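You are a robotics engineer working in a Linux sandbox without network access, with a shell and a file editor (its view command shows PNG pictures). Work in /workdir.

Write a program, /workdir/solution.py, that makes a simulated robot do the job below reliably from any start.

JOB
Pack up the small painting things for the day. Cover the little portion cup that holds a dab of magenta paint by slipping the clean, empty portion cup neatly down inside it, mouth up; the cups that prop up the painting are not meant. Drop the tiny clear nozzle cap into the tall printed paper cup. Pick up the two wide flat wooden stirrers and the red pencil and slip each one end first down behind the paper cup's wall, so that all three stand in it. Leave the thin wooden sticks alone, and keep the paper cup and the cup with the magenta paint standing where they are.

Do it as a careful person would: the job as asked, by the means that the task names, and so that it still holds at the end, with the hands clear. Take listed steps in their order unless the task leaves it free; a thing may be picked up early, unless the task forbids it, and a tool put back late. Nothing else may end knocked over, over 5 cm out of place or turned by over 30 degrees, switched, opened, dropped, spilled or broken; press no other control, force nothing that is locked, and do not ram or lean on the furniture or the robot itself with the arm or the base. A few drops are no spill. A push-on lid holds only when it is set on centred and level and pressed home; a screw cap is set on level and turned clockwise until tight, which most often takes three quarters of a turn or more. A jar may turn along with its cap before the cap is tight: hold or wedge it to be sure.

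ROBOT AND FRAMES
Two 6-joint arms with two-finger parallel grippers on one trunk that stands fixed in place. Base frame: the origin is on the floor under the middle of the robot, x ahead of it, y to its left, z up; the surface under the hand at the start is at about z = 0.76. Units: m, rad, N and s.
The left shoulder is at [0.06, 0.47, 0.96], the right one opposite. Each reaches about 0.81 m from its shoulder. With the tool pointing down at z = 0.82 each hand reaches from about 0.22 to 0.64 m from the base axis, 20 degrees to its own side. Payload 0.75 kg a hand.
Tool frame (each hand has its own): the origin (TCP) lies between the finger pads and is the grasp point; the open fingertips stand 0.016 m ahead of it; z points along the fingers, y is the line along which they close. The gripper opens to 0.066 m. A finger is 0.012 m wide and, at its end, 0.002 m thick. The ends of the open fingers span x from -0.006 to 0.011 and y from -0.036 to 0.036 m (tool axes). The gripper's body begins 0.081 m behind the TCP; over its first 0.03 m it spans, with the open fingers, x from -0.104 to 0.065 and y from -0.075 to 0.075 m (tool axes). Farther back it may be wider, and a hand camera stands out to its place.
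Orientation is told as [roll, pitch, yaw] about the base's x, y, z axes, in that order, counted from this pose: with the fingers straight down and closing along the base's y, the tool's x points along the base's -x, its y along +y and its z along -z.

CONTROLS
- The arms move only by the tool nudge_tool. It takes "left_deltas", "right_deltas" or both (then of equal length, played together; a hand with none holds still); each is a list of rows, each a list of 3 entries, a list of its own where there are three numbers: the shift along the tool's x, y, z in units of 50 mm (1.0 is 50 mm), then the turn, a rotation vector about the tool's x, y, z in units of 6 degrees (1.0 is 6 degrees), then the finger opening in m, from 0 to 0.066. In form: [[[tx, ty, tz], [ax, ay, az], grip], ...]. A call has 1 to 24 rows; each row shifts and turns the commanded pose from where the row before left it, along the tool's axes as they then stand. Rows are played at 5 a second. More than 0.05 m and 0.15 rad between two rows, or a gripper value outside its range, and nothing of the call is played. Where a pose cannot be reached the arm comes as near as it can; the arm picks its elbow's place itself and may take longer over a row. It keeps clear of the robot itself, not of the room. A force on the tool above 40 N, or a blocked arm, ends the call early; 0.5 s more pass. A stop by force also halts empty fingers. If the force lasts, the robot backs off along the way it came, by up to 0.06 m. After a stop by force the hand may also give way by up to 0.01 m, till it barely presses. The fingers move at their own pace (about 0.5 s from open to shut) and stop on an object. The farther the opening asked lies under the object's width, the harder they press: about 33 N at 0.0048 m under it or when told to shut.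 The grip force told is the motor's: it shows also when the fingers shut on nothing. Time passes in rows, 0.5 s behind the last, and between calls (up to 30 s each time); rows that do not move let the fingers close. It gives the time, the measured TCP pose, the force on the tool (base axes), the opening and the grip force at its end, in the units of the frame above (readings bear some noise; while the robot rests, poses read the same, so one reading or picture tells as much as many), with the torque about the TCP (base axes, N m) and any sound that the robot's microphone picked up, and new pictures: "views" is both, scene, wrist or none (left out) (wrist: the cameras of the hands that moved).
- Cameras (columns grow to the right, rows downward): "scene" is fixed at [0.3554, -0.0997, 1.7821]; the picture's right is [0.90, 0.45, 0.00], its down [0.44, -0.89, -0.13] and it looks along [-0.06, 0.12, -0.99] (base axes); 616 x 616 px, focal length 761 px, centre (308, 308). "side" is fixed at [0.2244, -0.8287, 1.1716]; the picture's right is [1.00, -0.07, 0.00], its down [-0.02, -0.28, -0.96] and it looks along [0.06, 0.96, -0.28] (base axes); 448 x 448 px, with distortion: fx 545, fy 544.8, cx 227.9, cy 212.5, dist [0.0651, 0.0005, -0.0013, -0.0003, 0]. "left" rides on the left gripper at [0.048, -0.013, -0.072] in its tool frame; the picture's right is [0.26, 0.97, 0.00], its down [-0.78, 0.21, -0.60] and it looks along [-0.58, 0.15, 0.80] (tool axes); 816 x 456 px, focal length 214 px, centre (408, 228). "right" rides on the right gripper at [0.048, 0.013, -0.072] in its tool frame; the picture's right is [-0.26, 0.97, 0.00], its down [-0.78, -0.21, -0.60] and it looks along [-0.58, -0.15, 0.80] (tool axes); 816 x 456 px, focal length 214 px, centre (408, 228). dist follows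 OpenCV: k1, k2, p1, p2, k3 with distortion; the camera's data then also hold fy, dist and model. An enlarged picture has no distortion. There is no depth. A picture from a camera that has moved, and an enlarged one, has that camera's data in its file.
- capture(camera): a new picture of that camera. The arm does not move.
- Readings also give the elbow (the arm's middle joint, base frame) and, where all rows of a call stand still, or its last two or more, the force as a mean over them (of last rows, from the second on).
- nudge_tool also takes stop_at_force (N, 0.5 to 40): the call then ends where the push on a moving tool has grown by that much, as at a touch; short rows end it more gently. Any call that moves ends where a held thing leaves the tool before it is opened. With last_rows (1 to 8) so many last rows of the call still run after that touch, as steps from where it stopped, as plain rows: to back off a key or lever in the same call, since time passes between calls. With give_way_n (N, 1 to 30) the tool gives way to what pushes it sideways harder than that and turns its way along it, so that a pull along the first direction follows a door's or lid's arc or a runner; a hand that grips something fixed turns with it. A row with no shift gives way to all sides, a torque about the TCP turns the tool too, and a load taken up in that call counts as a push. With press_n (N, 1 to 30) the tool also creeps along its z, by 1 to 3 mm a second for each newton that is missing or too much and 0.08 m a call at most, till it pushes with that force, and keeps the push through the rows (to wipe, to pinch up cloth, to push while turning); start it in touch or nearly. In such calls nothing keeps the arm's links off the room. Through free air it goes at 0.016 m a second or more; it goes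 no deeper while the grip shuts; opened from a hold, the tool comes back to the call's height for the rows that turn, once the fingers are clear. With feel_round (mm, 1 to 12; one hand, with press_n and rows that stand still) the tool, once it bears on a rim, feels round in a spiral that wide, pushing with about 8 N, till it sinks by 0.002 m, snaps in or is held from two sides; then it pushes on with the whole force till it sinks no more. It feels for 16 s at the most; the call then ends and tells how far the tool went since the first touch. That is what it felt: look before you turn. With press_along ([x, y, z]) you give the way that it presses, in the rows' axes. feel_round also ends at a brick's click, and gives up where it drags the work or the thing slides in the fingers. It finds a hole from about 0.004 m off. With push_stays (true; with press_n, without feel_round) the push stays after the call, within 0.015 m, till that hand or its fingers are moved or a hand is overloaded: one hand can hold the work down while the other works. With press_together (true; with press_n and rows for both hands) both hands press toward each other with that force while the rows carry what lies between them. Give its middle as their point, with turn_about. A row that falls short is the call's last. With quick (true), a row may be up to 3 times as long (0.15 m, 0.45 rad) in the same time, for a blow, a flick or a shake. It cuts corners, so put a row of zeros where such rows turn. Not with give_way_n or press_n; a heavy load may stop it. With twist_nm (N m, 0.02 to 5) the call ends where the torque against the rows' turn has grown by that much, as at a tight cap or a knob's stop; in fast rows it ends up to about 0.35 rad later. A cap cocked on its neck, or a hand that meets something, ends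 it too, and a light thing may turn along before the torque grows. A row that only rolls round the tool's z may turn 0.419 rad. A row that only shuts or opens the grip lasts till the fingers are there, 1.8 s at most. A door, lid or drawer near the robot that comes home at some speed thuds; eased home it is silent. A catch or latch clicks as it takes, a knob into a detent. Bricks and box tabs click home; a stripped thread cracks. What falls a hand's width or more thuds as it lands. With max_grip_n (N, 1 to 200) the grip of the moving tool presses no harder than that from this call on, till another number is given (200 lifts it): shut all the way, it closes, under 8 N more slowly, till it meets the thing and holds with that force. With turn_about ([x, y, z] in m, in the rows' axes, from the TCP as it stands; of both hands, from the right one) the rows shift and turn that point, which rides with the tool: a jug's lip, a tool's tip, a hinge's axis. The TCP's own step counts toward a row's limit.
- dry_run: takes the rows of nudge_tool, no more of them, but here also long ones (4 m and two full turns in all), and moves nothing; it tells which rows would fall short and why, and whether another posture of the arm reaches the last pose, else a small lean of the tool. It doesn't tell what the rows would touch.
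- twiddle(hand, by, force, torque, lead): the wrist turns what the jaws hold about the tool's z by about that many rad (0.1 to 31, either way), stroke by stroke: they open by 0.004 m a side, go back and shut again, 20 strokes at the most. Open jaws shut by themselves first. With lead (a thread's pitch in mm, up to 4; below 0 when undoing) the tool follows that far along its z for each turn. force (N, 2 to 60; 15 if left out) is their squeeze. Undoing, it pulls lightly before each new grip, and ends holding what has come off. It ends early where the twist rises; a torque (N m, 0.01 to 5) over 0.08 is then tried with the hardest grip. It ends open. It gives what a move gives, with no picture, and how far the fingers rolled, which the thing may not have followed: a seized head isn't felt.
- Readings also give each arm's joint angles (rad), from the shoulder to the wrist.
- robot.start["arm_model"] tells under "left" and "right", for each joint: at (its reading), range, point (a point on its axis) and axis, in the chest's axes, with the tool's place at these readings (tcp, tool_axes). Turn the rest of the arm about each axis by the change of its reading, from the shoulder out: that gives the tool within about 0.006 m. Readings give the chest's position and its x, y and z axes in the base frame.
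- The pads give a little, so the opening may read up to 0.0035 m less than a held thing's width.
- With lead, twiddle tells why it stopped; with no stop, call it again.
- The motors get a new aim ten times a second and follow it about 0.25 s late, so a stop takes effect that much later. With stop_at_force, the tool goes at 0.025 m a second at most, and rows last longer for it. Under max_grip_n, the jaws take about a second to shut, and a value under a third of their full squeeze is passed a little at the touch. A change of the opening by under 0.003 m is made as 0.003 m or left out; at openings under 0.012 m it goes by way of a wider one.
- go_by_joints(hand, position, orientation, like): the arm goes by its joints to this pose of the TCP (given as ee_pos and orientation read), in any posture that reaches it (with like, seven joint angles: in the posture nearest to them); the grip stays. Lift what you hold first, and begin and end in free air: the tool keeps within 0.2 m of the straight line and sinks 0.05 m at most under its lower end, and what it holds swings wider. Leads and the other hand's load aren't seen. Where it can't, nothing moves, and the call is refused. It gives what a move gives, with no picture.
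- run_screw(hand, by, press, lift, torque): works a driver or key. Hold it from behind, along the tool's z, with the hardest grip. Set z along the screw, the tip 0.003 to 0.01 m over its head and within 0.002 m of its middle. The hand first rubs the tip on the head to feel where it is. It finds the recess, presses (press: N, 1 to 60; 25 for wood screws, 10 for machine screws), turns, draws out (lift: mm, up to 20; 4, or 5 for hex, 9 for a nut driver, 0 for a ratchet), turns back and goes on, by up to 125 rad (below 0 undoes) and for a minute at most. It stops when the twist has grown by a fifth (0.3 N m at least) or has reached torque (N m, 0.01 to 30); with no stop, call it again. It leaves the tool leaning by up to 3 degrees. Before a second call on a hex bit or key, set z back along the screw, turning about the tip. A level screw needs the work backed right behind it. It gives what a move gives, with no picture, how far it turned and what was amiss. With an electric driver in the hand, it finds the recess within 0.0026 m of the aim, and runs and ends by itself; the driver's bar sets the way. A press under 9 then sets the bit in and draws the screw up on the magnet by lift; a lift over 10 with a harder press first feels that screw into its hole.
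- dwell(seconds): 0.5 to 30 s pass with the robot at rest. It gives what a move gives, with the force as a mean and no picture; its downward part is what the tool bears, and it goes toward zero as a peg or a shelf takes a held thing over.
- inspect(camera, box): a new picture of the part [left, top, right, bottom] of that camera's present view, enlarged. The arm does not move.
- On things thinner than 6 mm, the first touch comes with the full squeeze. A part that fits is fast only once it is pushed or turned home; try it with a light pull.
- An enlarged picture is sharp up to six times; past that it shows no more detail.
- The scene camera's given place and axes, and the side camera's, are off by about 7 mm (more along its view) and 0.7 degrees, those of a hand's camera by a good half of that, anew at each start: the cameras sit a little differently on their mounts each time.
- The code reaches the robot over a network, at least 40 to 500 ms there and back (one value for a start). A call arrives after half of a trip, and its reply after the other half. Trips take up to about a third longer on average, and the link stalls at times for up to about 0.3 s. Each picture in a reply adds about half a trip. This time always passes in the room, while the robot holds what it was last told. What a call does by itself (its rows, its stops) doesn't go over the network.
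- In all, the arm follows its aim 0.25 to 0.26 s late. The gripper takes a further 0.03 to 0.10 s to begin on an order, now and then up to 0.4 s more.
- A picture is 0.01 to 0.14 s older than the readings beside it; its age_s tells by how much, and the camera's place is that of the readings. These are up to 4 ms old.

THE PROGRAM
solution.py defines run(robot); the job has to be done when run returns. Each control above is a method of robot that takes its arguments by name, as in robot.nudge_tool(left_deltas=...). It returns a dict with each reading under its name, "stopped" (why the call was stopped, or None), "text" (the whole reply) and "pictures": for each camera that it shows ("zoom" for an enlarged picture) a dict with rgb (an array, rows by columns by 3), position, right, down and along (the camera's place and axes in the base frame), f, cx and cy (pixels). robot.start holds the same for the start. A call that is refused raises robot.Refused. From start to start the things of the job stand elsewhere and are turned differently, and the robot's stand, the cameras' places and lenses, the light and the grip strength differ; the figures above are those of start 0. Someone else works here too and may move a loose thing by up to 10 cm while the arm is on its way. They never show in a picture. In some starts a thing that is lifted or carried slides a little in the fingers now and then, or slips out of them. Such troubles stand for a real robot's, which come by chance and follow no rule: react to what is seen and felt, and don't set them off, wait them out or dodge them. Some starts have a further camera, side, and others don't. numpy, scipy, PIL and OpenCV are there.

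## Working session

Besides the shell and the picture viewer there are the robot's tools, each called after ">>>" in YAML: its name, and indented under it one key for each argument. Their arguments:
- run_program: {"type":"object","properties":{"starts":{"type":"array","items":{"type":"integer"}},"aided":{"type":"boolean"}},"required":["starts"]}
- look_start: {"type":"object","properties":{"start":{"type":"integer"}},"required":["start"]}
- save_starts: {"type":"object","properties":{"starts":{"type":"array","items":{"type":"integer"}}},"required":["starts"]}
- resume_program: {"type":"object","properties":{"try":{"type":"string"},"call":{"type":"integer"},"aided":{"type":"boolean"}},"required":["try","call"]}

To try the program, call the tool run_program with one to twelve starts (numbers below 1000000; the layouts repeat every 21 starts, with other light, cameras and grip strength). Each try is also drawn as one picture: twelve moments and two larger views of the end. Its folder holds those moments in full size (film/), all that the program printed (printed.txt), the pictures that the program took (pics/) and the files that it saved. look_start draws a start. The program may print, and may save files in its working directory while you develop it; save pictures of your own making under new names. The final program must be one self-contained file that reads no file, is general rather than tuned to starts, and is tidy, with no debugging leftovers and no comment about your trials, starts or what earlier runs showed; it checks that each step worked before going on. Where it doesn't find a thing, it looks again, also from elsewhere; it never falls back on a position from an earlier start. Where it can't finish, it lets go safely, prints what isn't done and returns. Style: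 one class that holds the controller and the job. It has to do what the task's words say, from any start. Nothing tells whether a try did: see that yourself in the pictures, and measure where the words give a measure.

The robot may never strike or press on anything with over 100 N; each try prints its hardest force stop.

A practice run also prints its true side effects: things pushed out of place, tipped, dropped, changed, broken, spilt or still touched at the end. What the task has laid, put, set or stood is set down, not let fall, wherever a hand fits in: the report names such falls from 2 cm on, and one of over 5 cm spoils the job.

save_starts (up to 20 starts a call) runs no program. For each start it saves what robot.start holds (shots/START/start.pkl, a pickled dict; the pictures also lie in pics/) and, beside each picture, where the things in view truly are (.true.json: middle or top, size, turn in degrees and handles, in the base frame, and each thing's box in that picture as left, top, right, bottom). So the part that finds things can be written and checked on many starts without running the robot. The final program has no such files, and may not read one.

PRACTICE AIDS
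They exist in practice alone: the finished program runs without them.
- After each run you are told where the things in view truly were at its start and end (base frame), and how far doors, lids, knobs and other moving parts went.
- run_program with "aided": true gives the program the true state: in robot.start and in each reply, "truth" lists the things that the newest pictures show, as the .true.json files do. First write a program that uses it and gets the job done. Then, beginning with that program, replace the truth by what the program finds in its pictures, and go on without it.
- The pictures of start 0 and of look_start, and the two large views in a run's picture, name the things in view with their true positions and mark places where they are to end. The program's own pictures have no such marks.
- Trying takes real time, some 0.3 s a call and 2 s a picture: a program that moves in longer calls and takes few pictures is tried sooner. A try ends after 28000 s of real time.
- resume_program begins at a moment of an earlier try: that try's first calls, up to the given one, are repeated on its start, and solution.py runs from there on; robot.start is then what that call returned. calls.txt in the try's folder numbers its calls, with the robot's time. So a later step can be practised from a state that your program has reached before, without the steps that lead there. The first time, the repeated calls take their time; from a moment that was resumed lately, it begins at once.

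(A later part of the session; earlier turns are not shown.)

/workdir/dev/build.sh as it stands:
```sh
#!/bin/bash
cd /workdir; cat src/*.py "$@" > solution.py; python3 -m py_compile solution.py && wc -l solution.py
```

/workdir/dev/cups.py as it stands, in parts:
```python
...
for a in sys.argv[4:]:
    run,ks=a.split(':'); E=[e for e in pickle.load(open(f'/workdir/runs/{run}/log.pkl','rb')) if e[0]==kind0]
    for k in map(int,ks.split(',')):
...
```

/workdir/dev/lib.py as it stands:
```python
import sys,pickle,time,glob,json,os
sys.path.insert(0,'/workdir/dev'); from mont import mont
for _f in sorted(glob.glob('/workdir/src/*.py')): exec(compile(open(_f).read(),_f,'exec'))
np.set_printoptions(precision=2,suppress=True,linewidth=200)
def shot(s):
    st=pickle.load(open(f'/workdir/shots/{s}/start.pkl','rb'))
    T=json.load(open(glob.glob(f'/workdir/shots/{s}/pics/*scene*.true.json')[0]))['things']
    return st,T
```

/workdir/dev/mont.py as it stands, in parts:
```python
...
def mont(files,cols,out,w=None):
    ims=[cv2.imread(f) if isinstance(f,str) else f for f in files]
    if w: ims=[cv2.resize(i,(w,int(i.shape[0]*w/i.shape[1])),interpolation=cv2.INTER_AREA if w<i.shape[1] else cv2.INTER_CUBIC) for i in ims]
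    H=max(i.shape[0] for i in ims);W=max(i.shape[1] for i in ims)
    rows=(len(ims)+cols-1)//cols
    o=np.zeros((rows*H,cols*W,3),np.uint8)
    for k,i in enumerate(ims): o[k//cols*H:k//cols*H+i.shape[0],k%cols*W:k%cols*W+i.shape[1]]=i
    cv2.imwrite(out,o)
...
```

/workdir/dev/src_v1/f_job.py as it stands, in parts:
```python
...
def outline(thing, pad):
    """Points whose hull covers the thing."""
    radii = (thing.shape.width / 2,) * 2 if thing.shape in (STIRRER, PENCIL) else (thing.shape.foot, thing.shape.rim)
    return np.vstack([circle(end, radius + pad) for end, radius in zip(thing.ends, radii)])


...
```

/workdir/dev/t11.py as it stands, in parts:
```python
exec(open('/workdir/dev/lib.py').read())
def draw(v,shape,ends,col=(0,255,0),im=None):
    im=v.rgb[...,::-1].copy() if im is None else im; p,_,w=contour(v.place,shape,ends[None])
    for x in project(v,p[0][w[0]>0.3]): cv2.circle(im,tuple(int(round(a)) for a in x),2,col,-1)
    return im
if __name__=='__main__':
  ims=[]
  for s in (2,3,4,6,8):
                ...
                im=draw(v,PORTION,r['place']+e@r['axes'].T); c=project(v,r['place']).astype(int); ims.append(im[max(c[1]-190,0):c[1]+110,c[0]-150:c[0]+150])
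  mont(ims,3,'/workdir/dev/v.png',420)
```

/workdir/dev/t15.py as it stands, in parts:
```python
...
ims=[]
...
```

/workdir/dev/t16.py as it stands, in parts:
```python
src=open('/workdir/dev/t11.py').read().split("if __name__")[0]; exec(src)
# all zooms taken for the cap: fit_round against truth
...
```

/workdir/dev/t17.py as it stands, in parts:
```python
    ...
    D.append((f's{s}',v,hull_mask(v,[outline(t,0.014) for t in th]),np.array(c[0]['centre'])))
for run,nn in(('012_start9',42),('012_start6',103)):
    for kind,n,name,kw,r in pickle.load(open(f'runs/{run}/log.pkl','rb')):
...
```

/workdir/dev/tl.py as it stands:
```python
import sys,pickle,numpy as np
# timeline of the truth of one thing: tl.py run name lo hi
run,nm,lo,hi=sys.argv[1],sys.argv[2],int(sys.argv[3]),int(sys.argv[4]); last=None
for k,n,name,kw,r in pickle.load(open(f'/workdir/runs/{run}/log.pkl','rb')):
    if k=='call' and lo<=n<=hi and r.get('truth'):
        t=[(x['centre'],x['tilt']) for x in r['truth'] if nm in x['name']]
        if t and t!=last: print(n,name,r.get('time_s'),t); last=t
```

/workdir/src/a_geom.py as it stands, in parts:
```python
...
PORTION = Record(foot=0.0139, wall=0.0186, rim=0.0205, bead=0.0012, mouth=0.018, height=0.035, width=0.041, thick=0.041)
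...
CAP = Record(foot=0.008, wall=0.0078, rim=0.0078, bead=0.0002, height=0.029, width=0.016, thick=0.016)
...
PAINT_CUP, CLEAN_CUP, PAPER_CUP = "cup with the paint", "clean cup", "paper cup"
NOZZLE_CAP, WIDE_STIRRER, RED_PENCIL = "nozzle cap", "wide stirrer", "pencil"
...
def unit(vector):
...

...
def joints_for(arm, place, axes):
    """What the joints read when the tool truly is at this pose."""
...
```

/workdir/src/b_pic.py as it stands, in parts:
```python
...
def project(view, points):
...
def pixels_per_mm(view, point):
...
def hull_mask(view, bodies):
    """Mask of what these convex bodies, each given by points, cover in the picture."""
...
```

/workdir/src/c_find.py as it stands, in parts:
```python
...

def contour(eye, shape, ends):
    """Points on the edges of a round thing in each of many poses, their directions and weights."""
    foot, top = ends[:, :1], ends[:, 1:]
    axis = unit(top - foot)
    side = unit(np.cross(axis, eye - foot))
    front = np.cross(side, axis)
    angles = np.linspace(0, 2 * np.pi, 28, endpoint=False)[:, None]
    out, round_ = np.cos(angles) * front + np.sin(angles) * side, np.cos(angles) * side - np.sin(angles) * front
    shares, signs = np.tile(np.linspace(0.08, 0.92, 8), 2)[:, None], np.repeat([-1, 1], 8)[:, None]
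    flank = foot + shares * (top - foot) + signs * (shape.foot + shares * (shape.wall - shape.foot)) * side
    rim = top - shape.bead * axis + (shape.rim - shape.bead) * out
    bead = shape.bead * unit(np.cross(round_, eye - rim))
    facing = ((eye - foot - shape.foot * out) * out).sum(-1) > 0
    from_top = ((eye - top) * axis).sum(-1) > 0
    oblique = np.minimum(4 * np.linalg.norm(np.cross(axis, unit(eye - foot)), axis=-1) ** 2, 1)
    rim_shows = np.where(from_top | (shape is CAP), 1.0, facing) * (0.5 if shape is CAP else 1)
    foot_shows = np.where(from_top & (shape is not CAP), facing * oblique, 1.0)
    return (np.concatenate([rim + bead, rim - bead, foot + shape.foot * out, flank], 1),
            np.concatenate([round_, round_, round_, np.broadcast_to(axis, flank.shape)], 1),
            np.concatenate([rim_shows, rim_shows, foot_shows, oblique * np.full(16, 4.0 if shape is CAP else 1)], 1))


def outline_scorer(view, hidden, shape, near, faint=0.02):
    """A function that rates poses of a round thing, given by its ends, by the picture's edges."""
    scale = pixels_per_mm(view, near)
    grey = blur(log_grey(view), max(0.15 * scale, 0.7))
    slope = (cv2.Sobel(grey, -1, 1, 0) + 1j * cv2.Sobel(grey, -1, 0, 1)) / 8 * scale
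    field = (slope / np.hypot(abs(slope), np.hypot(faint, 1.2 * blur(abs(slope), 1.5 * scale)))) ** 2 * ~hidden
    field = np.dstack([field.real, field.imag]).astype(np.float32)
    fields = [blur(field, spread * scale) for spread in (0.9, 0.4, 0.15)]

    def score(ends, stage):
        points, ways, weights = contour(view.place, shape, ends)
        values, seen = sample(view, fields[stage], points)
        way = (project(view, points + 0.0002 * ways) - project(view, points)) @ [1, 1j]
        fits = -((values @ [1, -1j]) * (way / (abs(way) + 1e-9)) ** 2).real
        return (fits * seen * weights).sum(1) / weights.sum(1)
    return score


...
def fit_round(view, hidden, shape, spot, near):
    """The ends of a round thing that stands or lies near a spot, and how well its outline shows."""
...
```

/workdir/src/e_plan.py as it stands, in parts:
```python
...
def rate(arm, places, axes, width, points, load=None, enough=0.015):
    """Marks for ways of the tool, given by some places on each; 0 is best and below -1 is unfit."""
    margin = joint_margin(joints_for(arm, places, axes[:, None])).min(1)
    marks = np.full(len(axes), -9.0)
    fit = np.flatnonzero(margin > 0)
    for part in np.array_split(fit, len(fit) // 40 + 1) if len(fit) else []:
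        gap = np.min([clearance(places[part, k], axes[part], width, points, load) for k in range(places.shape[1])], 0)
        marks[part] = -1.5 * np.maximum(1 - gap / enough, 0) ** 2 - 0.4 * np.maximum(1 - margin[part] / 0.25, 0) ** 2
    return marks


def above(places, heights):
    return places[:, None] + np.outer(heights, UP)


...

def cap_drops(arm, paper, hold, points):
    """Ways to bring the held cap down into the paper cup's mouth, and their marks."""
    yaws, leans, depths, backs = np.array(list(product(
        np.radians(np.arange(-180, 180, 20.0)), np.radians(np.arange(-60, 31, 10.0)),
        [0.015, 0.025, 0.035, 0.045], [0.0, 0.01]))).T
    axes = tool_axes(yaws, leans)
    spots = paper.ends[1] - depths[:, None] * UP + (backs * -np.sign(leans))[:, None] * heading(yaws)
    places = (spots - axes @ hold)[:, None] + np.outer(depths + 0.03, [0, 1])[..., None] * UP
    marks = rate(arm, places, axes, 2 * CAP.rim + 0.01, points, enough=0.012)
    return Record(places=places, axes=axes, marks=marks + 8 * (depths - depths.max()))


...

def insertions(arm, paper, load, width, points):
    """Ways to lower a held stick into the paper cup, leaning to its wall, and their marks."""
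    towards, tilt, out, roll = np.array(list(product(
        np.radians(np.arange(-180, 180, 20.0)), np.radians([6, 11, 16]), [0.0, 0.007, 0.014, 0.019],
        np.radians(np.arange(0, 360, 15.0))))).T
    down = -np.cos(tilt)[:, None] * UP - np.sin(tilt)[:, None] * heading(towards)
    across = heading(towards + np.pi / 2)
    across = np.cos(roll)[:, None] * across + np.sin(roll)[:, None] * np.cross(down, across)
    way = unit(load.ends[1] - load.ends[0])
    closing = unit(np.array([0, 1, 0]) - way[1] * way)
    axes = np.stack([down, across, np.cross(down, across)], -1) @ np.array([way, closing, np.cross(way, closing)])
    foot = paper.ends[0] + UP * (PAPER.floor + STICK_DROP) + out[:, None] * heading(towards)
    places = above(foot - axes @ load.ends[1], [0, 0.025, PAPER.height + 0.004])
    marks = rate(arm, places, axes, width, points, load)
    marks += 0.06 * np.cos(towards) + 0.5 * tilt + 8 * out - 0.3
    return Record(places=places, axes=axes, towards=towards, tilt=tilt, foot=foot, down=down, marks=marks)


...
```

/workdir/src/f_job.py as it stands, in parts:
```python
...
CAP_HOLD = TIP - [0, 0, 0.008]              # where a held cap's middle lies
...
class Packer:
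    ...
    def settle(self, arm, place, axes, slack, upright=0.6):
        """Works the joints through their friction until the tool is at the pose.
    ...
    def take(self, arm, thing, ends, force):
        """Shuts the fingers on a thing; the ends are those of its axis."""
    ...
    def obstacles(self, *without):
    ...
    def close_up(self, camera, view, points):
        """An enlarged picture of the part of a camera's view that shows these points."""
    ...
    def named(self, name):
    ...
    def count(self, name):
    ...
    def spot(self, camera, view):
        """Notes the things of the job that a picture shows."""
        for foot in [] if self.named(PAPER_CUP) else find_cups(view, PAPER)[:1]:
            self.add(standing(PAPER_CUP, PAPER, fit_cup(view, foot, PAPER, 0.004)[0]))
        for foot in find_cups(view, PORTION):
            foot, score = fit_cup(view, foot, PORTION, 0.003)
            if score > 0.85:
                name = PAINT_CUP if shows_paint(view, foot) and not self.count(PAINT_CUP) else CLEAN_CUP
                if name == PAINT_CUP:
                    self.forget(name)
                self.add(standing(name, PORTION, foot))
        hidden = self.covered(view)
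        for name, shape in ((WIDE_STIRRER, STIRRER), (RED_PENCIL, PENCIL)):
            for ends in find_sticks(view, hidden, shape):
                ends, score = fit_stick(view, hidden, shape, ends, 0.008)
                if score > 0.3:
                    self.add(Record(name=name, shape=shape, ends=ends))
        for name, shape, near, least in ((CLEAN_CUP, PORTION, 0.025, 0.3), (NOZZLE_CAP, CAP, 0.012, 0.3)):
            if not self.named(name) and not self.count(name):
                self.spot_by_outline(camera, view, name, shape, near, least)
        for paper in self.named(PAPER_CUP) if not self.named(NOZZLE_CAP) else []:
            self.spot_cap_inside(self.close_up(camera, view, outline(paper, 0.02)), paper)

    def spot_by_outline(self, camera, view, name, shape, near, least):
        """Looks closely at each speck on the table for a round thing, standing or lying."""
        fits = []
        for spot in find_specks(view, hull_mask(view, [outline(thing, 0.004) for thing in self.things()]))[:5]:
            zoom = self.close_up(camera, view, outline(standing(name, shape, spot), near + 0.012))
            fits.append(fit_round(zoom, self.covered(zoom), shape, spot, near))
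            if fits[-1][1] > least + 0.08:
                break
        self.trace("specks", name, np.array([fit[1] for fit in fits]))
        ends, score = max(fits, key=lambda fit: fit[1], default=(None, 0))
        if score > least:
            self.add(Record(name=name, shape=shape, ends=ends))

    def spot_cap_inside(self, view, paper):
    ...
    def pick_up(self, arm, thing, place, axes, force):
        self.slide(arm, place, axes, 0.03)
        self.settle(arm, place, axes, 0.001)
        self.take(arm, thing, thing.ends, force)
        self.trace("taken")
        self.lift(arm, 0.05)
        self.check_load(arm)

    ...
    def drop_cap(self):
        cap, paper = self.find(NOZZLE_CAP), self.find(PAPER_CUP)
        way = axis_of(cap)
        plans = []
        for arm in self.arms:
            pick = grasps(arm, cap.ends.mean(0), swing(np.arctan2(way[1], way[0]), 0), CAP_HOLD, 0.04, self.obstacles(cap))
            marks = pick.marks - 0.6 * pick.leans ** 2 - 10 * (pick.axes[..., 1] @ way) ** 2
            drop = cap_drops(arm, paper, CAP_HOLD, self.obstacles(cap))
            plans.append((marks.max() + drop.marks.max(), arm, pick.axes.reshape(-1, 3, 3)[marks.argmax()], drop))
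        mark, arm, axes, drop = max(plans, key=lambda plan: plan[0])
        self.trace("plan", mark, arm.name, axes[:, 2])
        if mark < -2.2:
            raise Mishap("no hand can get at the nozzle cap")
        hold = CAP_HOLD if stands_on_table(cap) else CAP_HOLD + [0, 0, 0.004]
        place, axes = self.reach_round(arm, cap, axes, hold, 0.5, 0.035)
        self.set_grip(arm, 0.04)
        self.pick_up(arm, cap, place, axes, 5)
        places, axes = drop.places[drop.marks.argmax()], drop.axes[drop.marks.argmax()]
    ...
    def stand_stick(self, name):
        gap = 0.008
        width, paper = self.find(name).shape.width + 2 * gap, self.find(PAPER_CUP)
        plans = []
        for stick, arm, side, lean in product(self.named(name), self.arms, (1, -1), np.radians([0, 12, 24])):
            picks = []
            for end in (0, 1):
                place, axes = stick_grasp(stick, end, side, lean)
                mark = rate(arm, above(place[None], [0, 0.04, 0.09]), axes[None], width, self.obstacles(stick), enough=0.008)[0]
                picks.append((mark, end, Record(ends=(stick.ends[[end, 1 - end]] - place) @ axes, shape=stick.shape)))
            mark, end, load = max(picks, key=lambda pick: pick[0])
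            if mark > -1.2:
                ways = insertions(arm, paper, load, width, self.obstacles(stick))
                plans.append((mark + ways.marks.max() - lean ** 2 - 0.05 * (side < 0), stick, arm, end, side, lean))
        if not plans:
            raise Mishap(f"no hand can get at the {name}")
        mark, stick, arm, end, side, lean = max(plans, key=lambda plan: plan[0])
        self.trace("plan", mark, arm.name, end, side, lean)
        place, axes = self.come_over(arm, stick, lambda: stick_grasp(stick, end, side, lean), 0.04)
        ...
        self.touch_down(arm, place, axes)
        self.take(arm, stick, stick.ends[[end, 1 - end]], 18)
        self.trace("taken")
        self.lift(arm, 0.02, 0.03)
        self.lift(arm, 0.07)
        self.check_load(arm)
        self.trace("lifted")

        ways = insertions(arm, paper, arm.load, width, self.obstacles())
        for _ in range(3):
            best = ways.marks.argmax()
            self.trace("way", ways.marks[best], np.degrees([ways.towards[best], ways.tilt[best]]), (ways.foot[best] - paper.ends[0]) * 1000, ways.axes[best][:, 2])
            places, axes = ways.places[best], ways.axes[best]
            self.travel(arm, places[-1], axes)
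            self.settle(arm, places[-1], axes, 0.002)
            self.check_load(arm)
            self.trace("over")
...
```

```bash
cd /workdir; grep -vE "settle|learn|touch|cam " runs/013_start10/out.txt | cut -c1-200 | head -60; grep -E "held|way|inside|specks" runs/013_start9/out.txt | cut -c1-160; python3 dev/tl.py 013_start10 cap 0 300;python3 dev/tl.py 013_start10 portion 0 60
```

```text
[4] specks nozzle cap [0.45]
[4] survey 41 er cup[ 474 -113]  paint[362  -2] an cup[452 -18] tirrer[386  59] tirrer[459 129] pencil[ 455 -249] le cap[ 303 -156] | packed  5.1
[36] specks nozzle cap [0.46]
[36] survey 48 er cup[ 468 -105]  paint[354   5] an cup[445 -10] tirrer[378  66] tirrer[451 137] pencil[ 449 -241] le cap[ 297 -148] | packed  3.3
[36] plan -0.066 left [ 0.17 -0.2  -0.97] [ 0.17 -0.2  -0.97]
[40] find_again clean cup 0.974 [[-1.63  1.95  0.  ] [-1.63  1.95  0.  ]]
[44] find_again clean cup 0.077 [[-0.98 -4.69  0.  ] [-0.98 -4.69  0.  ]]
[44] MISHAP the clean cup is not where it was
[51] specks nozzle cap [0.46]
[51] survey 38 er cup[ 467 -105]  paint[354   5] an cup[492  50] tirrer[378  66] tirrer[450 137] pencil[ 449 -241] le cap[ 296 -148] | packed  3.1
[51] plan -0.041 left [ 0.2  -0.17 -0.97] [ 0.2  -0.17 -0.97]
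[55] find_again clean cup 0.992 [[-1.23  2.02  0.  ] [-1.23  2.02  0.  ]]
[57] find_again clean cup 0.983 [[-0.17 -0.41  0.  ] [-0.17 -0.41  0.  ]]
[59] taken left [490.62  52.07 797.41] w 39.9 F [ 2.9 -4.4  4.4] 3.0
[63] find_again cup with the paint 0.91 [[-1.23  1.4   0.  ] [-1.23  1.4   0.  ]]
[64] aim 0.446 0.492 [[-0.92  0.01  0.18] [-0.31 -0.02  0.03]] [ 0.34 -0.23  0.51] [ 18.36 -14.98   9.54]
[66] aim 0.465 0.284 [[ 0.2  -0.06 -0.18] [ 0.05 -0.06 -0.14]] [-0.29  0.31 -0.19] [ 0.52 -0.19  6.58]
[73] aim 0.452 0.267 [[-0.04 -0.03 -0.03] [ 0.02 -0.04 -0.05]] [ 0.08  0.01 -0.08] [ 0.56 -0.07  1.87]
[75] lower left [353.39   6.29 820.09] w 39.9 F [ 1.6 -4.7  4.8] 2.3
[79] find_again clean cup 0.515 [[ 0.66 -1.31 -0.54] [ 0.46 -0.37 -0.55]]
[85] specks nozzle cap [0.44]
[85] survey 40 er cup[ 467 -105] tirrer[378  67] tirrer[450 138] pencil[ 449 -240] le cap[ 296 -148] | packed cup int 2.9
[85] plan -0.165 right [ 0.  0. -1.]
[89] find_again nozzle cap 0.497 [[ 0.44 -1.69 -0.2 ] [ 0.44 -1.61 -0.2 ]]
[91] find_again nozzle cap 0.495 [[ 0.16 -0.03 -0.16] [ 0.17  0.   -0.16]]
[99] taken right [ 295.83 -154.29  779.23] w 14.4 F [-0.7 -1.8  3.2] 7.1
[105] find_again paper cup 0.556 [[-1.03 -0.44  0.  ] [-1.03 -0.44  0.  ]]
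[106] in right [ 464.06 -105.85  855.61] w 14.4 F [2.6 3.1 4.2] 6.4
[118] specks nozzle cap [0.23 0.18 0.14 0.18 0.34]
[118] survey 43 er cup[ 468 -105] tirrer[378  67] tirrer[450 138] pencil[ 449 -241] le cap[625 123] | packed cup int 7.9
[118] plan -7.765 left [ 0.63  0.11 -0.77]
[118] MISHAP no hand can get at the nozzle cap
[124] specks nozzle cap [0.25 0.16 0.32 0.15 0.17]
[124] survey 42 er cup[ 467 -105] tirrer[378  67] tirrer[450 138] pencil[ 449 -241] le cap[627 125] | packed cup int 6.5
[124] plan -7.726 left [ 0.64  0.09 -0.77]
[124] MISHAP no hand can get at the nozzle cap
[130] specks nozzle cap [0.24 0.15 0.32 0.13 0.17]
[130] survey 41 er cup[ 467 -105] tirrer[378  67] tirrer[450 138] pencil[ 449 -241] le cap[627 125] | packed cup int 6.9
[130] plan -7.723 left [ 0.64  0.09 -0.77]
[130] MISHAP no hand can get at the nozzle cap
[136] specks nozzle cap [0.24 0.18 0.32 0.13 0.19]
[136] survey 46 er cup[ 467 -105] tirrer[378  67] tirrer[450 138] pencil[ 449 -241] le cap[627 125] | packed cup int 6.2
[136] plan -7.722 left [ 0.64  0.09 -0.77]
[136] MISHAP no hand can get at the nozzle cap
[145] specks nozzle cap [0.23 0.16 0.13 0.34 0.13]
[145] survey 43 er cup[ 468 -105] tirrer[378  67] tirrer[450 138] pencil[ 449 -241] le cap[627 124] | packed cup int 7.1
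[145] plan -0.537 left 0 1 0.209
[149] find_again wide stirrer 0.787 [[0.58 0.58 0.  ] [0.57 0.96 0.  ]]
[151] find_again wide stirrer 0.675 [[ 0.23 -1.12  0.  ] [ 0.24 -1.3   0.  ]]
[157] taken left [387.45 135.73 776.71] w 17.1 F [0.  0.9 6.1] 15.6
[160] lifted left [385.47 136.96 863.31] w 17.1 F [-1.5  1.9 -9.1] 16.4
[161] way -0.49 [20.  6.] [17.85  6.5  11.  ] [ 0.07 -0.98 -0.18]
[163] over left [ 497.92  -77.49 1024.69] w 17.1 F [-18.1  15.    1.1] 15.5
[166] find_again paper cup 0.794 [[-0.67 -1.29  0.  ] [-0.67 -1.29  0.  ]]
[166] held 0.951 [[-0.11  0.14 -0.27] [ 0.5   0.35 -3.27]]
[171] in left [496.8  -82.11 908.62] w 17.1 F [ 2.9 -1.5  3.9] 15.4
[187] specks nozzle cap [0.24 0.19 0.14 0.33 0.17]
[187] survey 38 er cup[ 467 -105] tirrer[378  67] pencil[ 449 -241] le cap[628 124] | packed cup int rer 9.3
[187] plan -0.662 left 1 1 0.0
[191] find_again wide stirrer 0.643 [[-0.2   0.03  0.  ] [-0.2  -0.    0.  ]]
[8] specks nozzle cap [0.36 0.11 0.14 0.14 0.12]
[42] specks nozzle cap [0.3  0.1  0.15 0.11 0.17]
[43] inside 0.143 [[ 25.09 -11.    11.04] [ 18.74  17.29  10.84]]
[85] specks nozzle cap [0.3  0.18 0.11 0.12 0.15]
[114] specks nozzle cap [0.11 0.15 0.16 0.26 0.1 ]
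[115] inside 0.432 [[-0.08  0.2   3.  ] [ 0.05  0.47 31.99]]
[135] way -0.106 [-100.    6.] [ -3.3  -18.71  11.  ] [-0.17 -0.94 -0.31]
[140] held 0.953 [[ 0.22 -0.58 -0.67] [-0.61 -1.13  2.99]]
[155] inside 0.408 [[-0.19  0.22  3.02] [ 0.07  0.45 32.02]]
[172] way -0.135 [100.   6.] [-3.3  18.71 11.  ] [-0.08 -0.99 -0.1 ]
[177] held 0.89 [[-0.21 -0.52  0.71] [ 0.22 -1.06 -1.48]]
[193] inside 0.419 [[-0.52  0.57  3.  ] [-0.28  0.8  32.  ]]
[209] way -0.27 [160.   6.] [-17.85   6.5   11.  ] [ 0.99 -0.09  0.1 ]
[214] held 0.957 [[0.31 0.46 1.83] [0.31 0.93 0.96]]
[230] inside 0.417 [[-0.38  0.12  2.99] [-0.12  0.36 31.98]]
1 go_by_joints 2.8 [([0.299, -0.151, 0.775], 0)]
99 nudge_tool 215.0 [([0.296, -0.152, 0.775], 0)]
101 nudge_tool 217.7 [([0.295, -0.152, 0.823], 0)]
102 nudge_tool 222.7 [([0.356, -0.123, 0.879], 3)]
103 nudge_tool 227.6 [([0.434, -0.11, 0.917], 3)]
104 nudge_tool 232.4 [([0.474, -0.108, 0.905], 1)]
106 nudge_tool 236.0 [([0.472, -0.111, 0.851], 1)]
107 inspect None [([0.472, -0.111, 0.85], 1)]
108 nudge_tool 238.2 [([0.472, -0.111, 0.78], 0)]
262 nudge_tool 540.1 [([0.473, -0.111, 0.779], 0)]
263 inspect None [([0.473, -0.11, 0.779], 0)]
264 nudge_tool 541.8 [([0.473, -0.11, 0.78], 0)]
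1 go_by_joints 2.8 [([0.449, -0.014, 0.777], 0), ([0.358, 0.003, 0.777], 0)]
41 nudge_tool 99.7 [([0.497, 0.046, 0.777], 0), ([0.358, 0.003, 0.777], 0)]
```

```bash
cd /workdir; cat > dev/t18.py <<'E'
src=open('/workdir/dev/t11.py').read().split("if __name__")[0]; exec(src)
ims=[]
for run,ns in (('013_start10',(113,114,115,116,117,118)),('013_start9',(4,38,81,113)),('012_start6',(100,124,131)),('012_start9',(111,125))):
  for kind,n,name,kw,r in pickle.load(open(f'/workdir/runs/{run}/log.pkl','rb')):
    if kind=='zoom' and n in ns and len(r['points'])==48 and abs(np.ptp(r['points'][:,2])-CAP.height)<1e-4:
        v=Record(**kw); spot=r['points'][:24].mean(0); e,sc=fit_round(v,hull_mask(v,[]),CAP,spot,0.012)
        im=draw(v,CAP,e); c=project(v,e.mean(0)); h=int(pixels_per_mm(v,spot)*30); im=cv2.resize(cv2.getRectSubPix(im,(2*h,2*h),tuple(map(float,c))),(280,280)); cv2.putText(im,f'{n} {sc:.2f}',(5,25),0,.8,(0,0,255),2); ims.append(im)
mont(ims,5,'/workdir/dev/v.png')
E
python3 dev/t18.py; grep settle runs/013_start10/out.txt | sed -n '8,14p'
```

```text
[75]   settle [ 0.29 -0.61 -0.83] 0 [ 0.29 -0.61 -0.83] [ 0.18 -0.07 -0.07]
[90]   settle [-0.38 -1.08 -1.07] 0 [-0.38 -1.08 -1.07] [-0.23 -0.01 -0.14]
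[98]   settle [-0.76 -0.51 -0.67] 5 [-1.23 -1.42 -2.68] [-0.27 -0.   -0.13]
[104]   settle [0.24 1.42 0.05] 0 [0.24 1.42 0.05] [ 0.12 -0.08 -0.2 ]
[150]   settle [ 1.21 -0.59  0.56] 0 [ 1.21 -0.59  0.56] [ 0.05 -0.3   0.15]
[153]   settle [-0.45  0.76 -0.44] 0 [-0.45  0.76 -0.44] [ 0.19 -0.02  0.11]
[163]   settle [-0.29 -0.01  0.88] 0 [-0.29 -0.01  0.88] [ 0.15 -0.34  0.03]
```

View /workdir/dev/v.png

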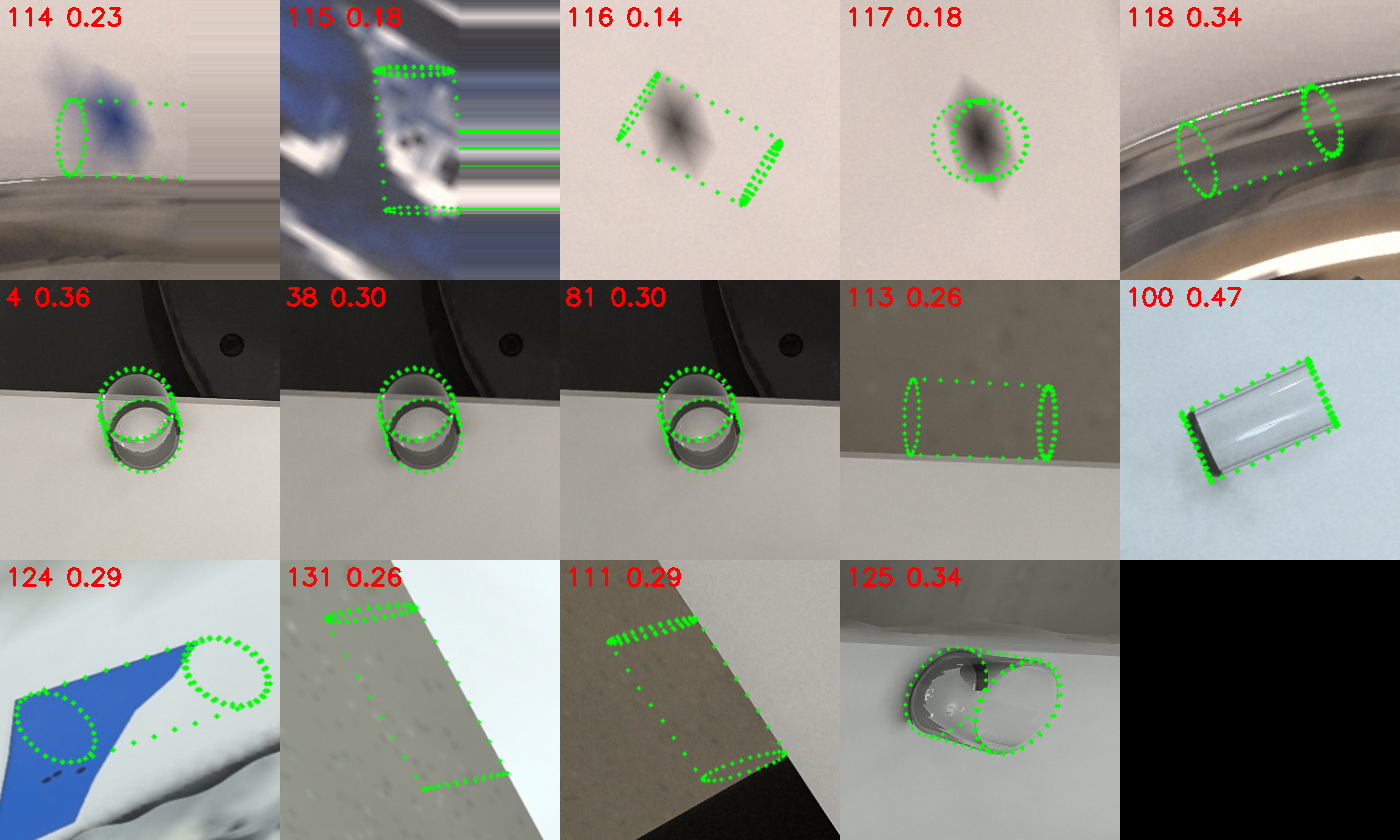

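```bash
cd /workdir; cat > dev/ed.py <<'E'
def edit(p):
    global s,path; path='/workdir/'+p; s=open(path).read()
def save(): open(path,'w').write(s)
def between(a,b=None):
    i=s.index(a); return s[i:s.index(b,i)] if b else s[i:]
def rep(a,b):
    global s
    assert a in s,a; s=s.replace(a,b)
E
python3 - <<'E'
exec(open('dev/ed.py').read())
edit('src/c_find.py')
rep(between('def contour(','def outline_scorer('),'''def contour(eye, shape, ends):
    """Points on the edges of a round thing in each of many poses, their directions and weights.

    An edge that runs on beyond the ends of the cap is not its flank, and weighs against it.
    """
    foot, top = ends[:, :1], ends[:, 1:]
    axis = unit(top - foot)
    side = unit(np.cross(axis, eye - foot))
    front = np.cross(side, axis)
    angles = np.linspace(0, 2 * np.pi, 28, endpoint=False)[:, None]
    out, tangent = np.cos(angles) * front + np.sin(angles) * side, np.cos(angles) * side - np.sin(angles) * front
    rim = top - shape.bead * axis + (shape.rim - shape.bead) * out
    bead = shape.bead * unit(np.cross(tangent, eye - rim))
    shares = np.tile(np.r_[-0.6, -0.35, np.linspace(0.08, 0.92, 8), 1.35, 1.6], 2)[:, None]
    signs = np.repeat([-1, 1], 12)[:, None]
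    flank = foot + shares * (top - foot) + signs * (shape.foot + shares * (shape.wall - shape.foot)) * side
    inside = abs(shares[:, 0] - 0.5) < 0.5
    facing = ((eye - foot - shape.foot * out) * out).sum(-1) > 0
    oblique = np.minimum(4 * np.linalg.norm(np.cross(axis, unit(eye - foot)), axis=-1) ** 2, 1)
    if shape is CAP:
        weights = [np.full(facing.shape, share) for share in (0.5, 0.5, 1.0)] + [oblique * np.where(inside, 4, -6)]
    else:
        from_top = ((eye - top) * axis).sum(-1) > 0
        weights = [from_top | facing] * 2 + [np.where(from_top, facing * oblique, 1.0), oblique * inside]
    return (np.concatenate([rim + bead, rim - bead, foot + shape.foot * out, flank], 1),
            np.concatenate([tangent] * 3 + [np.broadcast_to(axis, flank.shape)], 1), np.concatenate(weights, 1))


''')
rep("        return (fits * seen * weights).sum(1) / weights.sum(1)","        fits = np.where(weights < 0, np.maximum(fits, 0), fits)\n        return (fits * seen * weights).sum(1) / np.maximum(weights, 0).sum(1)")
save()
E
sed -i "s/ims.append(im)$/ims.append(im); print(n,round(sc,2),end=' | ')/" dev/t18.py; python3 dev/t18.py; echo; python3 dev/t15.py 012 | awk '{printf "%s ", $3}'; echo; python3 dev/t16.py 012_start1 135; cat > dev/settles.py <<'E'
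import re,glob,sys,numpy as np
R=[]
for pre in sys.argv[1:]:
  for f in glob.glob(f'/workdir/runs/{pre}*/out.txt'):
    for l in open(f):
        if 'settle' in l:
            x=[float(a) for a in re.findall(r'-?\d+\.?\d*',l)]; R.append(x[1:8])
R=np.array(R); np.set_printoptions(precision=2,suppress=True)
for k in range(6):
    m=R[:,3]==k
    if m.any(): print(k,m.sum(),'before',np.percentile(np.hypot(*R[m,:2].T),[50,90,100]),'after xy',np.percentile(np.hypot(*R[m,4:6].T),[50,90,100]),'z',np.percentile(abs(R[m,6]),[50,90,100]))
E
python3 dev/settles.py 012 013
```

```text
114 0.16 | 115 0.18 | 116 0.1 | 117 0.18 | 118 0.2 | 4 0.36 | 38 0.3 | 81 0.3 | 113 0.12 | 100 0.44 | 124 0.29 | 131 0.12 | 111 0.22 | 125 0.34 | 
0.48 0.49 0.39 0.38 0.35 0.35 0.24 0.19 0.21 0.44 0.44 0.42 0.43 
_start1 s4:0.42S0[ 9 -5] s34:0.45S0[ 2 -2] s67:0.43S0[ 2 -2] r71:0.45S0[ 1 -3] r73:0.50S0[ 1 -2]
0 95 before [0.86 1.55 1.86] after xy [0.86 1.55 1.86] z [0.67 1.65 2.4 ]
1 10 before [1.08 2.14 2.24] after xy [0.51 1.2  1.5 ] z [1.03 1.87 2.05]
2 8 before [1.68 2.16 2.56] after xy [0.55 1.13 1.24] z [0.36 1.39 1.45]
3 5 before [1.6  2.44 2.92] after xy [0.24 0.93 1.31] z [0.91 1.63 2.09]
4 2 before [0.92 1.05 1.08] after xy [0.45 0.72 0.78] z [0.48 0.52 0.53]
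5 15 before [1.36 1.8  2.02] after xy [1.05 1.41 1.88] z [1.41 3.   3.33]
```

```bash
cd /workdir; python3 - <<'E'
exec(open('dev/ed.py').read())
edit('src/f_job.py')
rep("""        for name, shape, near, least in ((CLEAN_CUP, PORTION, 0.025, 0.3), (NOZZLE_CAP, CAP, 0.012, 0.3)):
            if not self.named(name) and not self.count(name):
                self.spot_by_outline(camera, view, name, shape, near, least)
        for paper in self.named(PAPER_CUP) if not self.named(NOZZLE_CAP) else []:
            self.spot_cap_inside(self.close_up(camera, view, outline(paper, 0.02)), paper)
""","""        for paper in self.named(PAPER_CUP) if self.tries[NOZZLE_CAP] else []:
            self.spot_cap_inside(self.close_up(camera, view, outline(paper, 0.02)), paper)
        for name, shape, near in ((CLEAN_CUP, PORTION, 0.025), (NOZZLE_CAP, CAP, 0.012)):
            if not self.named(name) and not self.count(name):
                self.spot_by_outline(camera, view, name, shape, near)
""")
rep("name, shape, near, least):","name, shape, near):")
rep("if fits[-1][1] > least + 0.08:","if fits[-1][1] > 0.36:")
rep("        if score > least:\n            self.add","        if score > 0.26:\n            self.add")
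rep("self.settle(arm, place, axes, 0.001)\n        self.take(arm, thing","self.settle(arm, place, axes, 0.0015)\n        self.take(arm, thing")
rep("""            drop = cap_drops(arm, paper, CAP_HOLD, self.obstacles(cap))
            plans.append((marks.max() + drop.marks.max(), arm, pick.axes.reshape(-1, 3, 3)[marks.argmax()], drop))
""","""            axes = pick.axes.reshape(-1, 3, 3)[marks.argmax()]
            drop = cap_drops(arm, joints_for(arm, cap.ends[1], axes), paper, CAP_HOLD, self.obstacles(cap))
            plans.append((marks.max() + drop.marks.max(), arm, axes, drop))
""")
rep("picks.append((mark, end, Record(ends=(stick.ends[[end, 1 - end]] - place) @ axes, shape=stick.shape)))\n            mark, end, load =","load = Record(ends=(stick.ends[[end, 1 - end]] - place) @ axes, shape=stick.shape)\n                picks.append((mark, end, load, joints_for(arm, place, axes)))\n            mark, end, load, q =")
rep("insertions(arm, paper, load,","insertions(arm, q, paper, load,")
rep("insertions(arm, paper, arm.load,","insertions(arm, arm.q, paper, arm.load,")
save()
edit('src/e_plan.py')
rep("def above(",'''def detour(arm, start, places, axes):
    """What it costs in marks to get from the joint angles start to these poses."""
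    return 0.012 * ((joints_for(arm, places, axes) - start) ** 2).sum(-1)


def above(''')
rep("def cap_drops(arm, paper,","def cap_drops(arm, start, paper,")
rep("points, enough=0.012)\n","points, enough=0.012) - detour(arm, start, places[:, 1], axes)\n")
rep("def insertions(arm, paper,","def insertions(arm, start, paper,")
rep("width, points, load)\n    marks += 0.06","width, points, load) - detour(arm, start, places[:, 2], axes)\n    marks += 0.06")
save()
E
dev/build.sh dev/hooks.py; cat > dev/rep.py <<'E'
import glob,sys,re,pickle,numpy as np
# one line a run: scores and marks
for pre in sys.argv[1:]:
  for d in sorted(glob.glob(f'/workdir/runs/{pre}*'),key=lambda d:(d[:17],int(d.split('start')[1]))):
    T=open(d+'/out.txt').read().splitlines(); g=lambda k:[l for l in T if l.split(' ',1)[-1].strip().startswith(k)]
    f=lambda l,i:l.split()[i]
    nums=lambda l:[float(a) for a in re.findall(r'-?\d+\.\d*',l)]
    print(d[14:],'plan',' '.join(f'{float(f(l,2)):.1f}{f(l,3)[0]}' for l in g('plan')),'| way',' '.join(f'{float(f(l,2)):.1f}' for l in g('way')),
      '| held',' '.join(f'{float(f(l,2)):.1f}:{np.linalg.norm(nums(l)[-3:]):.0f}' for l in g('held')),'| in',' '.join(f'{float(f(l,2)):.2f}'[1:] for l in g('inside')),'| aims',len(g('aim')),f"{np.hypot(*nums(g('aim')[-1])[-3:-1]):.1f}" if g('aim') else '', '|',g('survey')[-1].split('packed')[1][:-4])
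E
```

```text
1696 solution.py
```

>>> run_program:
  starts: [11,12,13,15,16,17]
  aided: true

```text
start 11: the program ran to its end; ended at 380 s after 203 calls; force stops 0; side effects: none; picture: runs/014_start11/film.png
truly, at the start (base frame, m): clean portion cup middle [0.438, 0.036, 0.777], turned 88.0 degrees; clean portion cup middle [0.345, 0.044, 0.777], turned 107.0 degrees; nozzle cap middle [0.392, -0.133, 0.775], turned 16.0 degrees; paper cup middle [0.46, -0.047, 0.816], turned 1.0 degrees; wide stirrer middle [0.45, 0.17, 0.761], turned 0.0 degrees; wide stirrer middle [0.401, 0.113, 0.761], turned 168.0 degrees; pencil middle [0.45, -0.19, 0.764], turned -90.0 degrees
truly, at the end (base frame, m): clean portion cup middle [0.345, 0.043, 0.799], turned 88.0 degrees; clean portion cup middle [0.345, 0.043, 0.777], turned 107.0 degrees; nozzle cap middle [0.472, -0.044, 0.78], turned 12.0 degrees; paper cup middle [0.46, -0.045, 0.816], turned 1.0 degrees; wide stirrer middle [0.445, -0.049, 0.834], turned -17.0 degrees; wide stirrer middle [0.467, -0.017, 0.839], turned -101.0 degrees; pencil middle [0.466, -0.079, 0.85], turned -82.0 degrees; lid middle [0.6, -0.45, 0.842], turned -90.0 degrees; black paint tub middle [0.6, -0.45, 0.803], turned -90.0 degrees

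start 12: the program ran to its end; ended at 390 s after 207 calls; force stops 0; side effects: none; picture: runs/014_start12/film.png
truly, at the start (base frame, m): clean portion cup middle [0.445, 0.096, 0.777], turned 117.0 degrees; clean portion cup middle [0.334, 0.083, 0.777], turned -37.0 degrees; nozzle cap middle [0.328, -0.038, 0.775], turned -127.0 degrees; paper cup middle [0.47, -0.01, 0.816], turned -90.0 degrees; wide stirrer middle [0.45, 0.22, 0.761], turned 0.0 degrees; wide stirrer middle [0.372, 0.161, 0.761], turned 14.0 degrees; pencil middle [0.45, -0.14, 0.764], turned -90.0 degrees
truly, at the end (base frame, m): clean portion cup middle [0.334, 0.083, 0.799], turned 118.0 degrees; clean portion cup middle [0.334, 0.083, 0.777], turned -37.0 degrees; nozzle cap middle [0.487, -0.001, 0.78], turned -134.0 degrees; paper cup middle [0.47, -0.01, 0.816], turned -90.0 degrees; wide stirrer middle [0.448, 0.009, 0.839], turned -37.0 degrees; wide stirrer middle [0.455, -0.023, 0.833], turned -155.0 degrees; pencil middle [0.437, -0.009, 0.85], turned 179.0 degrees; lid middle [0.6, -0.4, 0.842], turned -90.0 degrees; black paint tub middle [0.6, -0.4, 0.803], turned -90.0 degrees

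start 13: the program ran to its end; ended at 331 s after 186 calls; force stops 0; side effects: none; picture: runs/014_start13/film.png
truly, at the start (base frame, m): clean portion cup middle [0.45, 0.1, 0.777], turned -90.0 degrees; clean portion cup middle [0.383, 0.102, 0.777], turned 40.0 degrees; nozzle cap middle [0.334, 0.013, 0.775], turned 11.0 degrees; paper cup middle [0.463, 0.002, 0.816], turned -19.0 degrees; wide stirrer middle [0.45, 0.22, 0.761], turned 0.0 degrees; wide stirrer middle [0.39, 0.17, 0.761], turned 0.0 degrees; pencil middle [0.454, -0.117, 0.764], turned 164.0 degrees
truly, at the end (base frame, m): clean portion cup middle [0.383, 0.102, 0.799], turned -90.0 degrees; clean portion cup middle [0.383, 0.102, 0.777], turned 40.0 degrees; nozzle cap middle [0.477, -0.002, 0.78], turned -51.0 degrees; paper cup middle [0.463, 0.002, 0.816], turned -19.0 degrees; wide stirrer middle [0.477, 0.03, 0.838], turned -110.0 degrees; wide stirrer middle [0.39, 0.17, 0.761], turned 0.0 degrees; pencil middle [0.438, -0.016, 0.848], turned -142.0 degrees; lid middle [0.6, -0.4, 0.842], turned -90.0 degrees; black paint tub middle [0.6, -0.4, 0.803], turned -90.0 degrees
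Retrying: the clean cup is not where it was.

start 15: the program ran to its end; ended at 461 s after 225 calls; force stops 0; side effects: none; picture: runs/014_start15/film.png
truly, at the start (base frame, m): clean portion cup middle [0.45, 0.05, 0.777], turned -90.0 degrees; clean portion cup middle [0.377, 0.054, 0.777], turned 84.0 degrees; nozzle cap middle [0.339, -0.027, 0.775], turned -110.0 degrees; paper cup middle [0.456, -0.044, 0.816], turned -23.0 degrees; wide stirrer middle [0.45, 0.17, 0.761], turned 0.0 degrees; wide stirrer middle [0.39, 0.12, 0.761], turned 0.0 degrees; pencil middle [0.472, -0.206, 0.764], turned -42.0 degrees
truly, at the end (base frame, m): clean portion cup middle [0.377, 0.054, 0.799], turned -102.0 degrees; clean portion cup middle [0.377, 0.054, 0.777], turned 85.0 degrees; nozzle cap middle [0.468, -0.04, 0.78], turned -90.0 degrees; paper cup middle [0.456, -0.044, 0.816], turned -23.0 degrees; wide stirrer middle [0.446, -0.071, 0.837], turned 107.0 degrees; wide stirrer middle [0.455, -0.012, 0.838], turned -99.0 degrees; pencil middle [0.425, -0.033, 0.849], turned 154.0 degrees; lid middle [0.6, -0.45, 0.842], turned -90.0 degrees; black paint tub middle [0.6, -0.45, 0.803], turned -90.0 degrees
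Retrying: the clean cup is not where it was.

start 16: the program ran to its end; ended at 436 s after 225 calls; force stops 0; side effects: none; picture: runs/014_start16/film.png
truly, at the start (base frame, m): clean portion cup middle [0.396, 0.034, 0.777], turned -8.0 degrees; clean portion cup middle [0.305, 0.021, 0.777], turned -169.0 degrees; nozzle cap middle [0.322, -0.2, 0.775], turned 156.0 degrees; paper cup middle [0.393, -0.052, 0.816], turned 92.0 degrees; wide stirrer middle [0.4, 0.174, 0.761], turned 27.0 degrees; wide stirrer middle [0.34, 0.12, 0.761], turned 0.0 degrees; pencil middle [0.41, -0.203, 0.764], turned -76.0 degrees; small riser cup middle [0.629, 0.103, 0.78], turned -90.0 degrees
truly, at the end (base frame, m): clean portion cup middle [0.306, 0.022, 0.799], turned -14.0 degrees; clean portion cup middle [0.306, 0.022, 0.777], turned -169.0 degrees; nozzle cap middle [0.39, -0.047, 0.78], turned 156.0 degrees; paper cup middle [0.393, -0.052, 0.816], turned 92.0 degrees; wide stirrer middle [0.387, -0.084, 0.839], turned 80.0 degrees; wide stirrer middle [0.426, -0.054, 0.839], turned -4.0 degrees; pencil middle [0.411, -0.023, 0.85], turned 38.0 degrees; lid middle [0.55, -0.45, 0.842], turned -90.0 degrees; black paint tub middle [0.55, -0.45, 0.803], turned -90.0 degrees

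start 17: the program ran to its end; ended at 474 s after 240 calls; force stops 0; side effects: none; picture: runs/014_start17/film.png
truly, at the start (base frame, m): clean portion cup middle [0.456, 0.04, 0.777], turned 170.0 degrees; clean portion cup middle [0.337, 0.032, 0.777], turned 53.0 degrees; nozzle cap middle [0.391, 0.048, 0.775], turned 12.0 degrees; paper cup middle [0.47, -0.06, 0.816], turned -90.0 degrees; wide stirrer middle [0.444, 0.181, 0.761], turned 2.0 degrees; wide stirrer middle [0.38, 0.125, 0.761], turned -152.0 degrees; pencil middle [0.45, -0.19, 0.764], turned -90.0 degrees
truly, at the end (base frame, m): clean portion cup middle [0.337, 0.031, 0.799], turned 170.0 degrees; clean portion cup middle [0.337, 0.032, 0.777], turned 53.0 degrees; nozzle cap middle [0.463, -0.059, 0.772], turned -142.0 degrees; paper cup middle [0.471, -0.06, 0.816], turned -90.0 degrees; wide stirrer middle [0.496, -0.08, 0.838], turned 133.0 degrees; wide stirrer middle [0.461, -0.069, 0.83], turned -138.0 degrees; pencil middle [0.466, -0.093, 0.85], turned -99.0 degrees; lid middle [0.6, -0.45, 0.842], turned -90.0 degrees; black paint tub middle [0.6, -0.45, 0.803], turned -90.0 degrees
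Retrying: the wide stirrer is not where it was.
```

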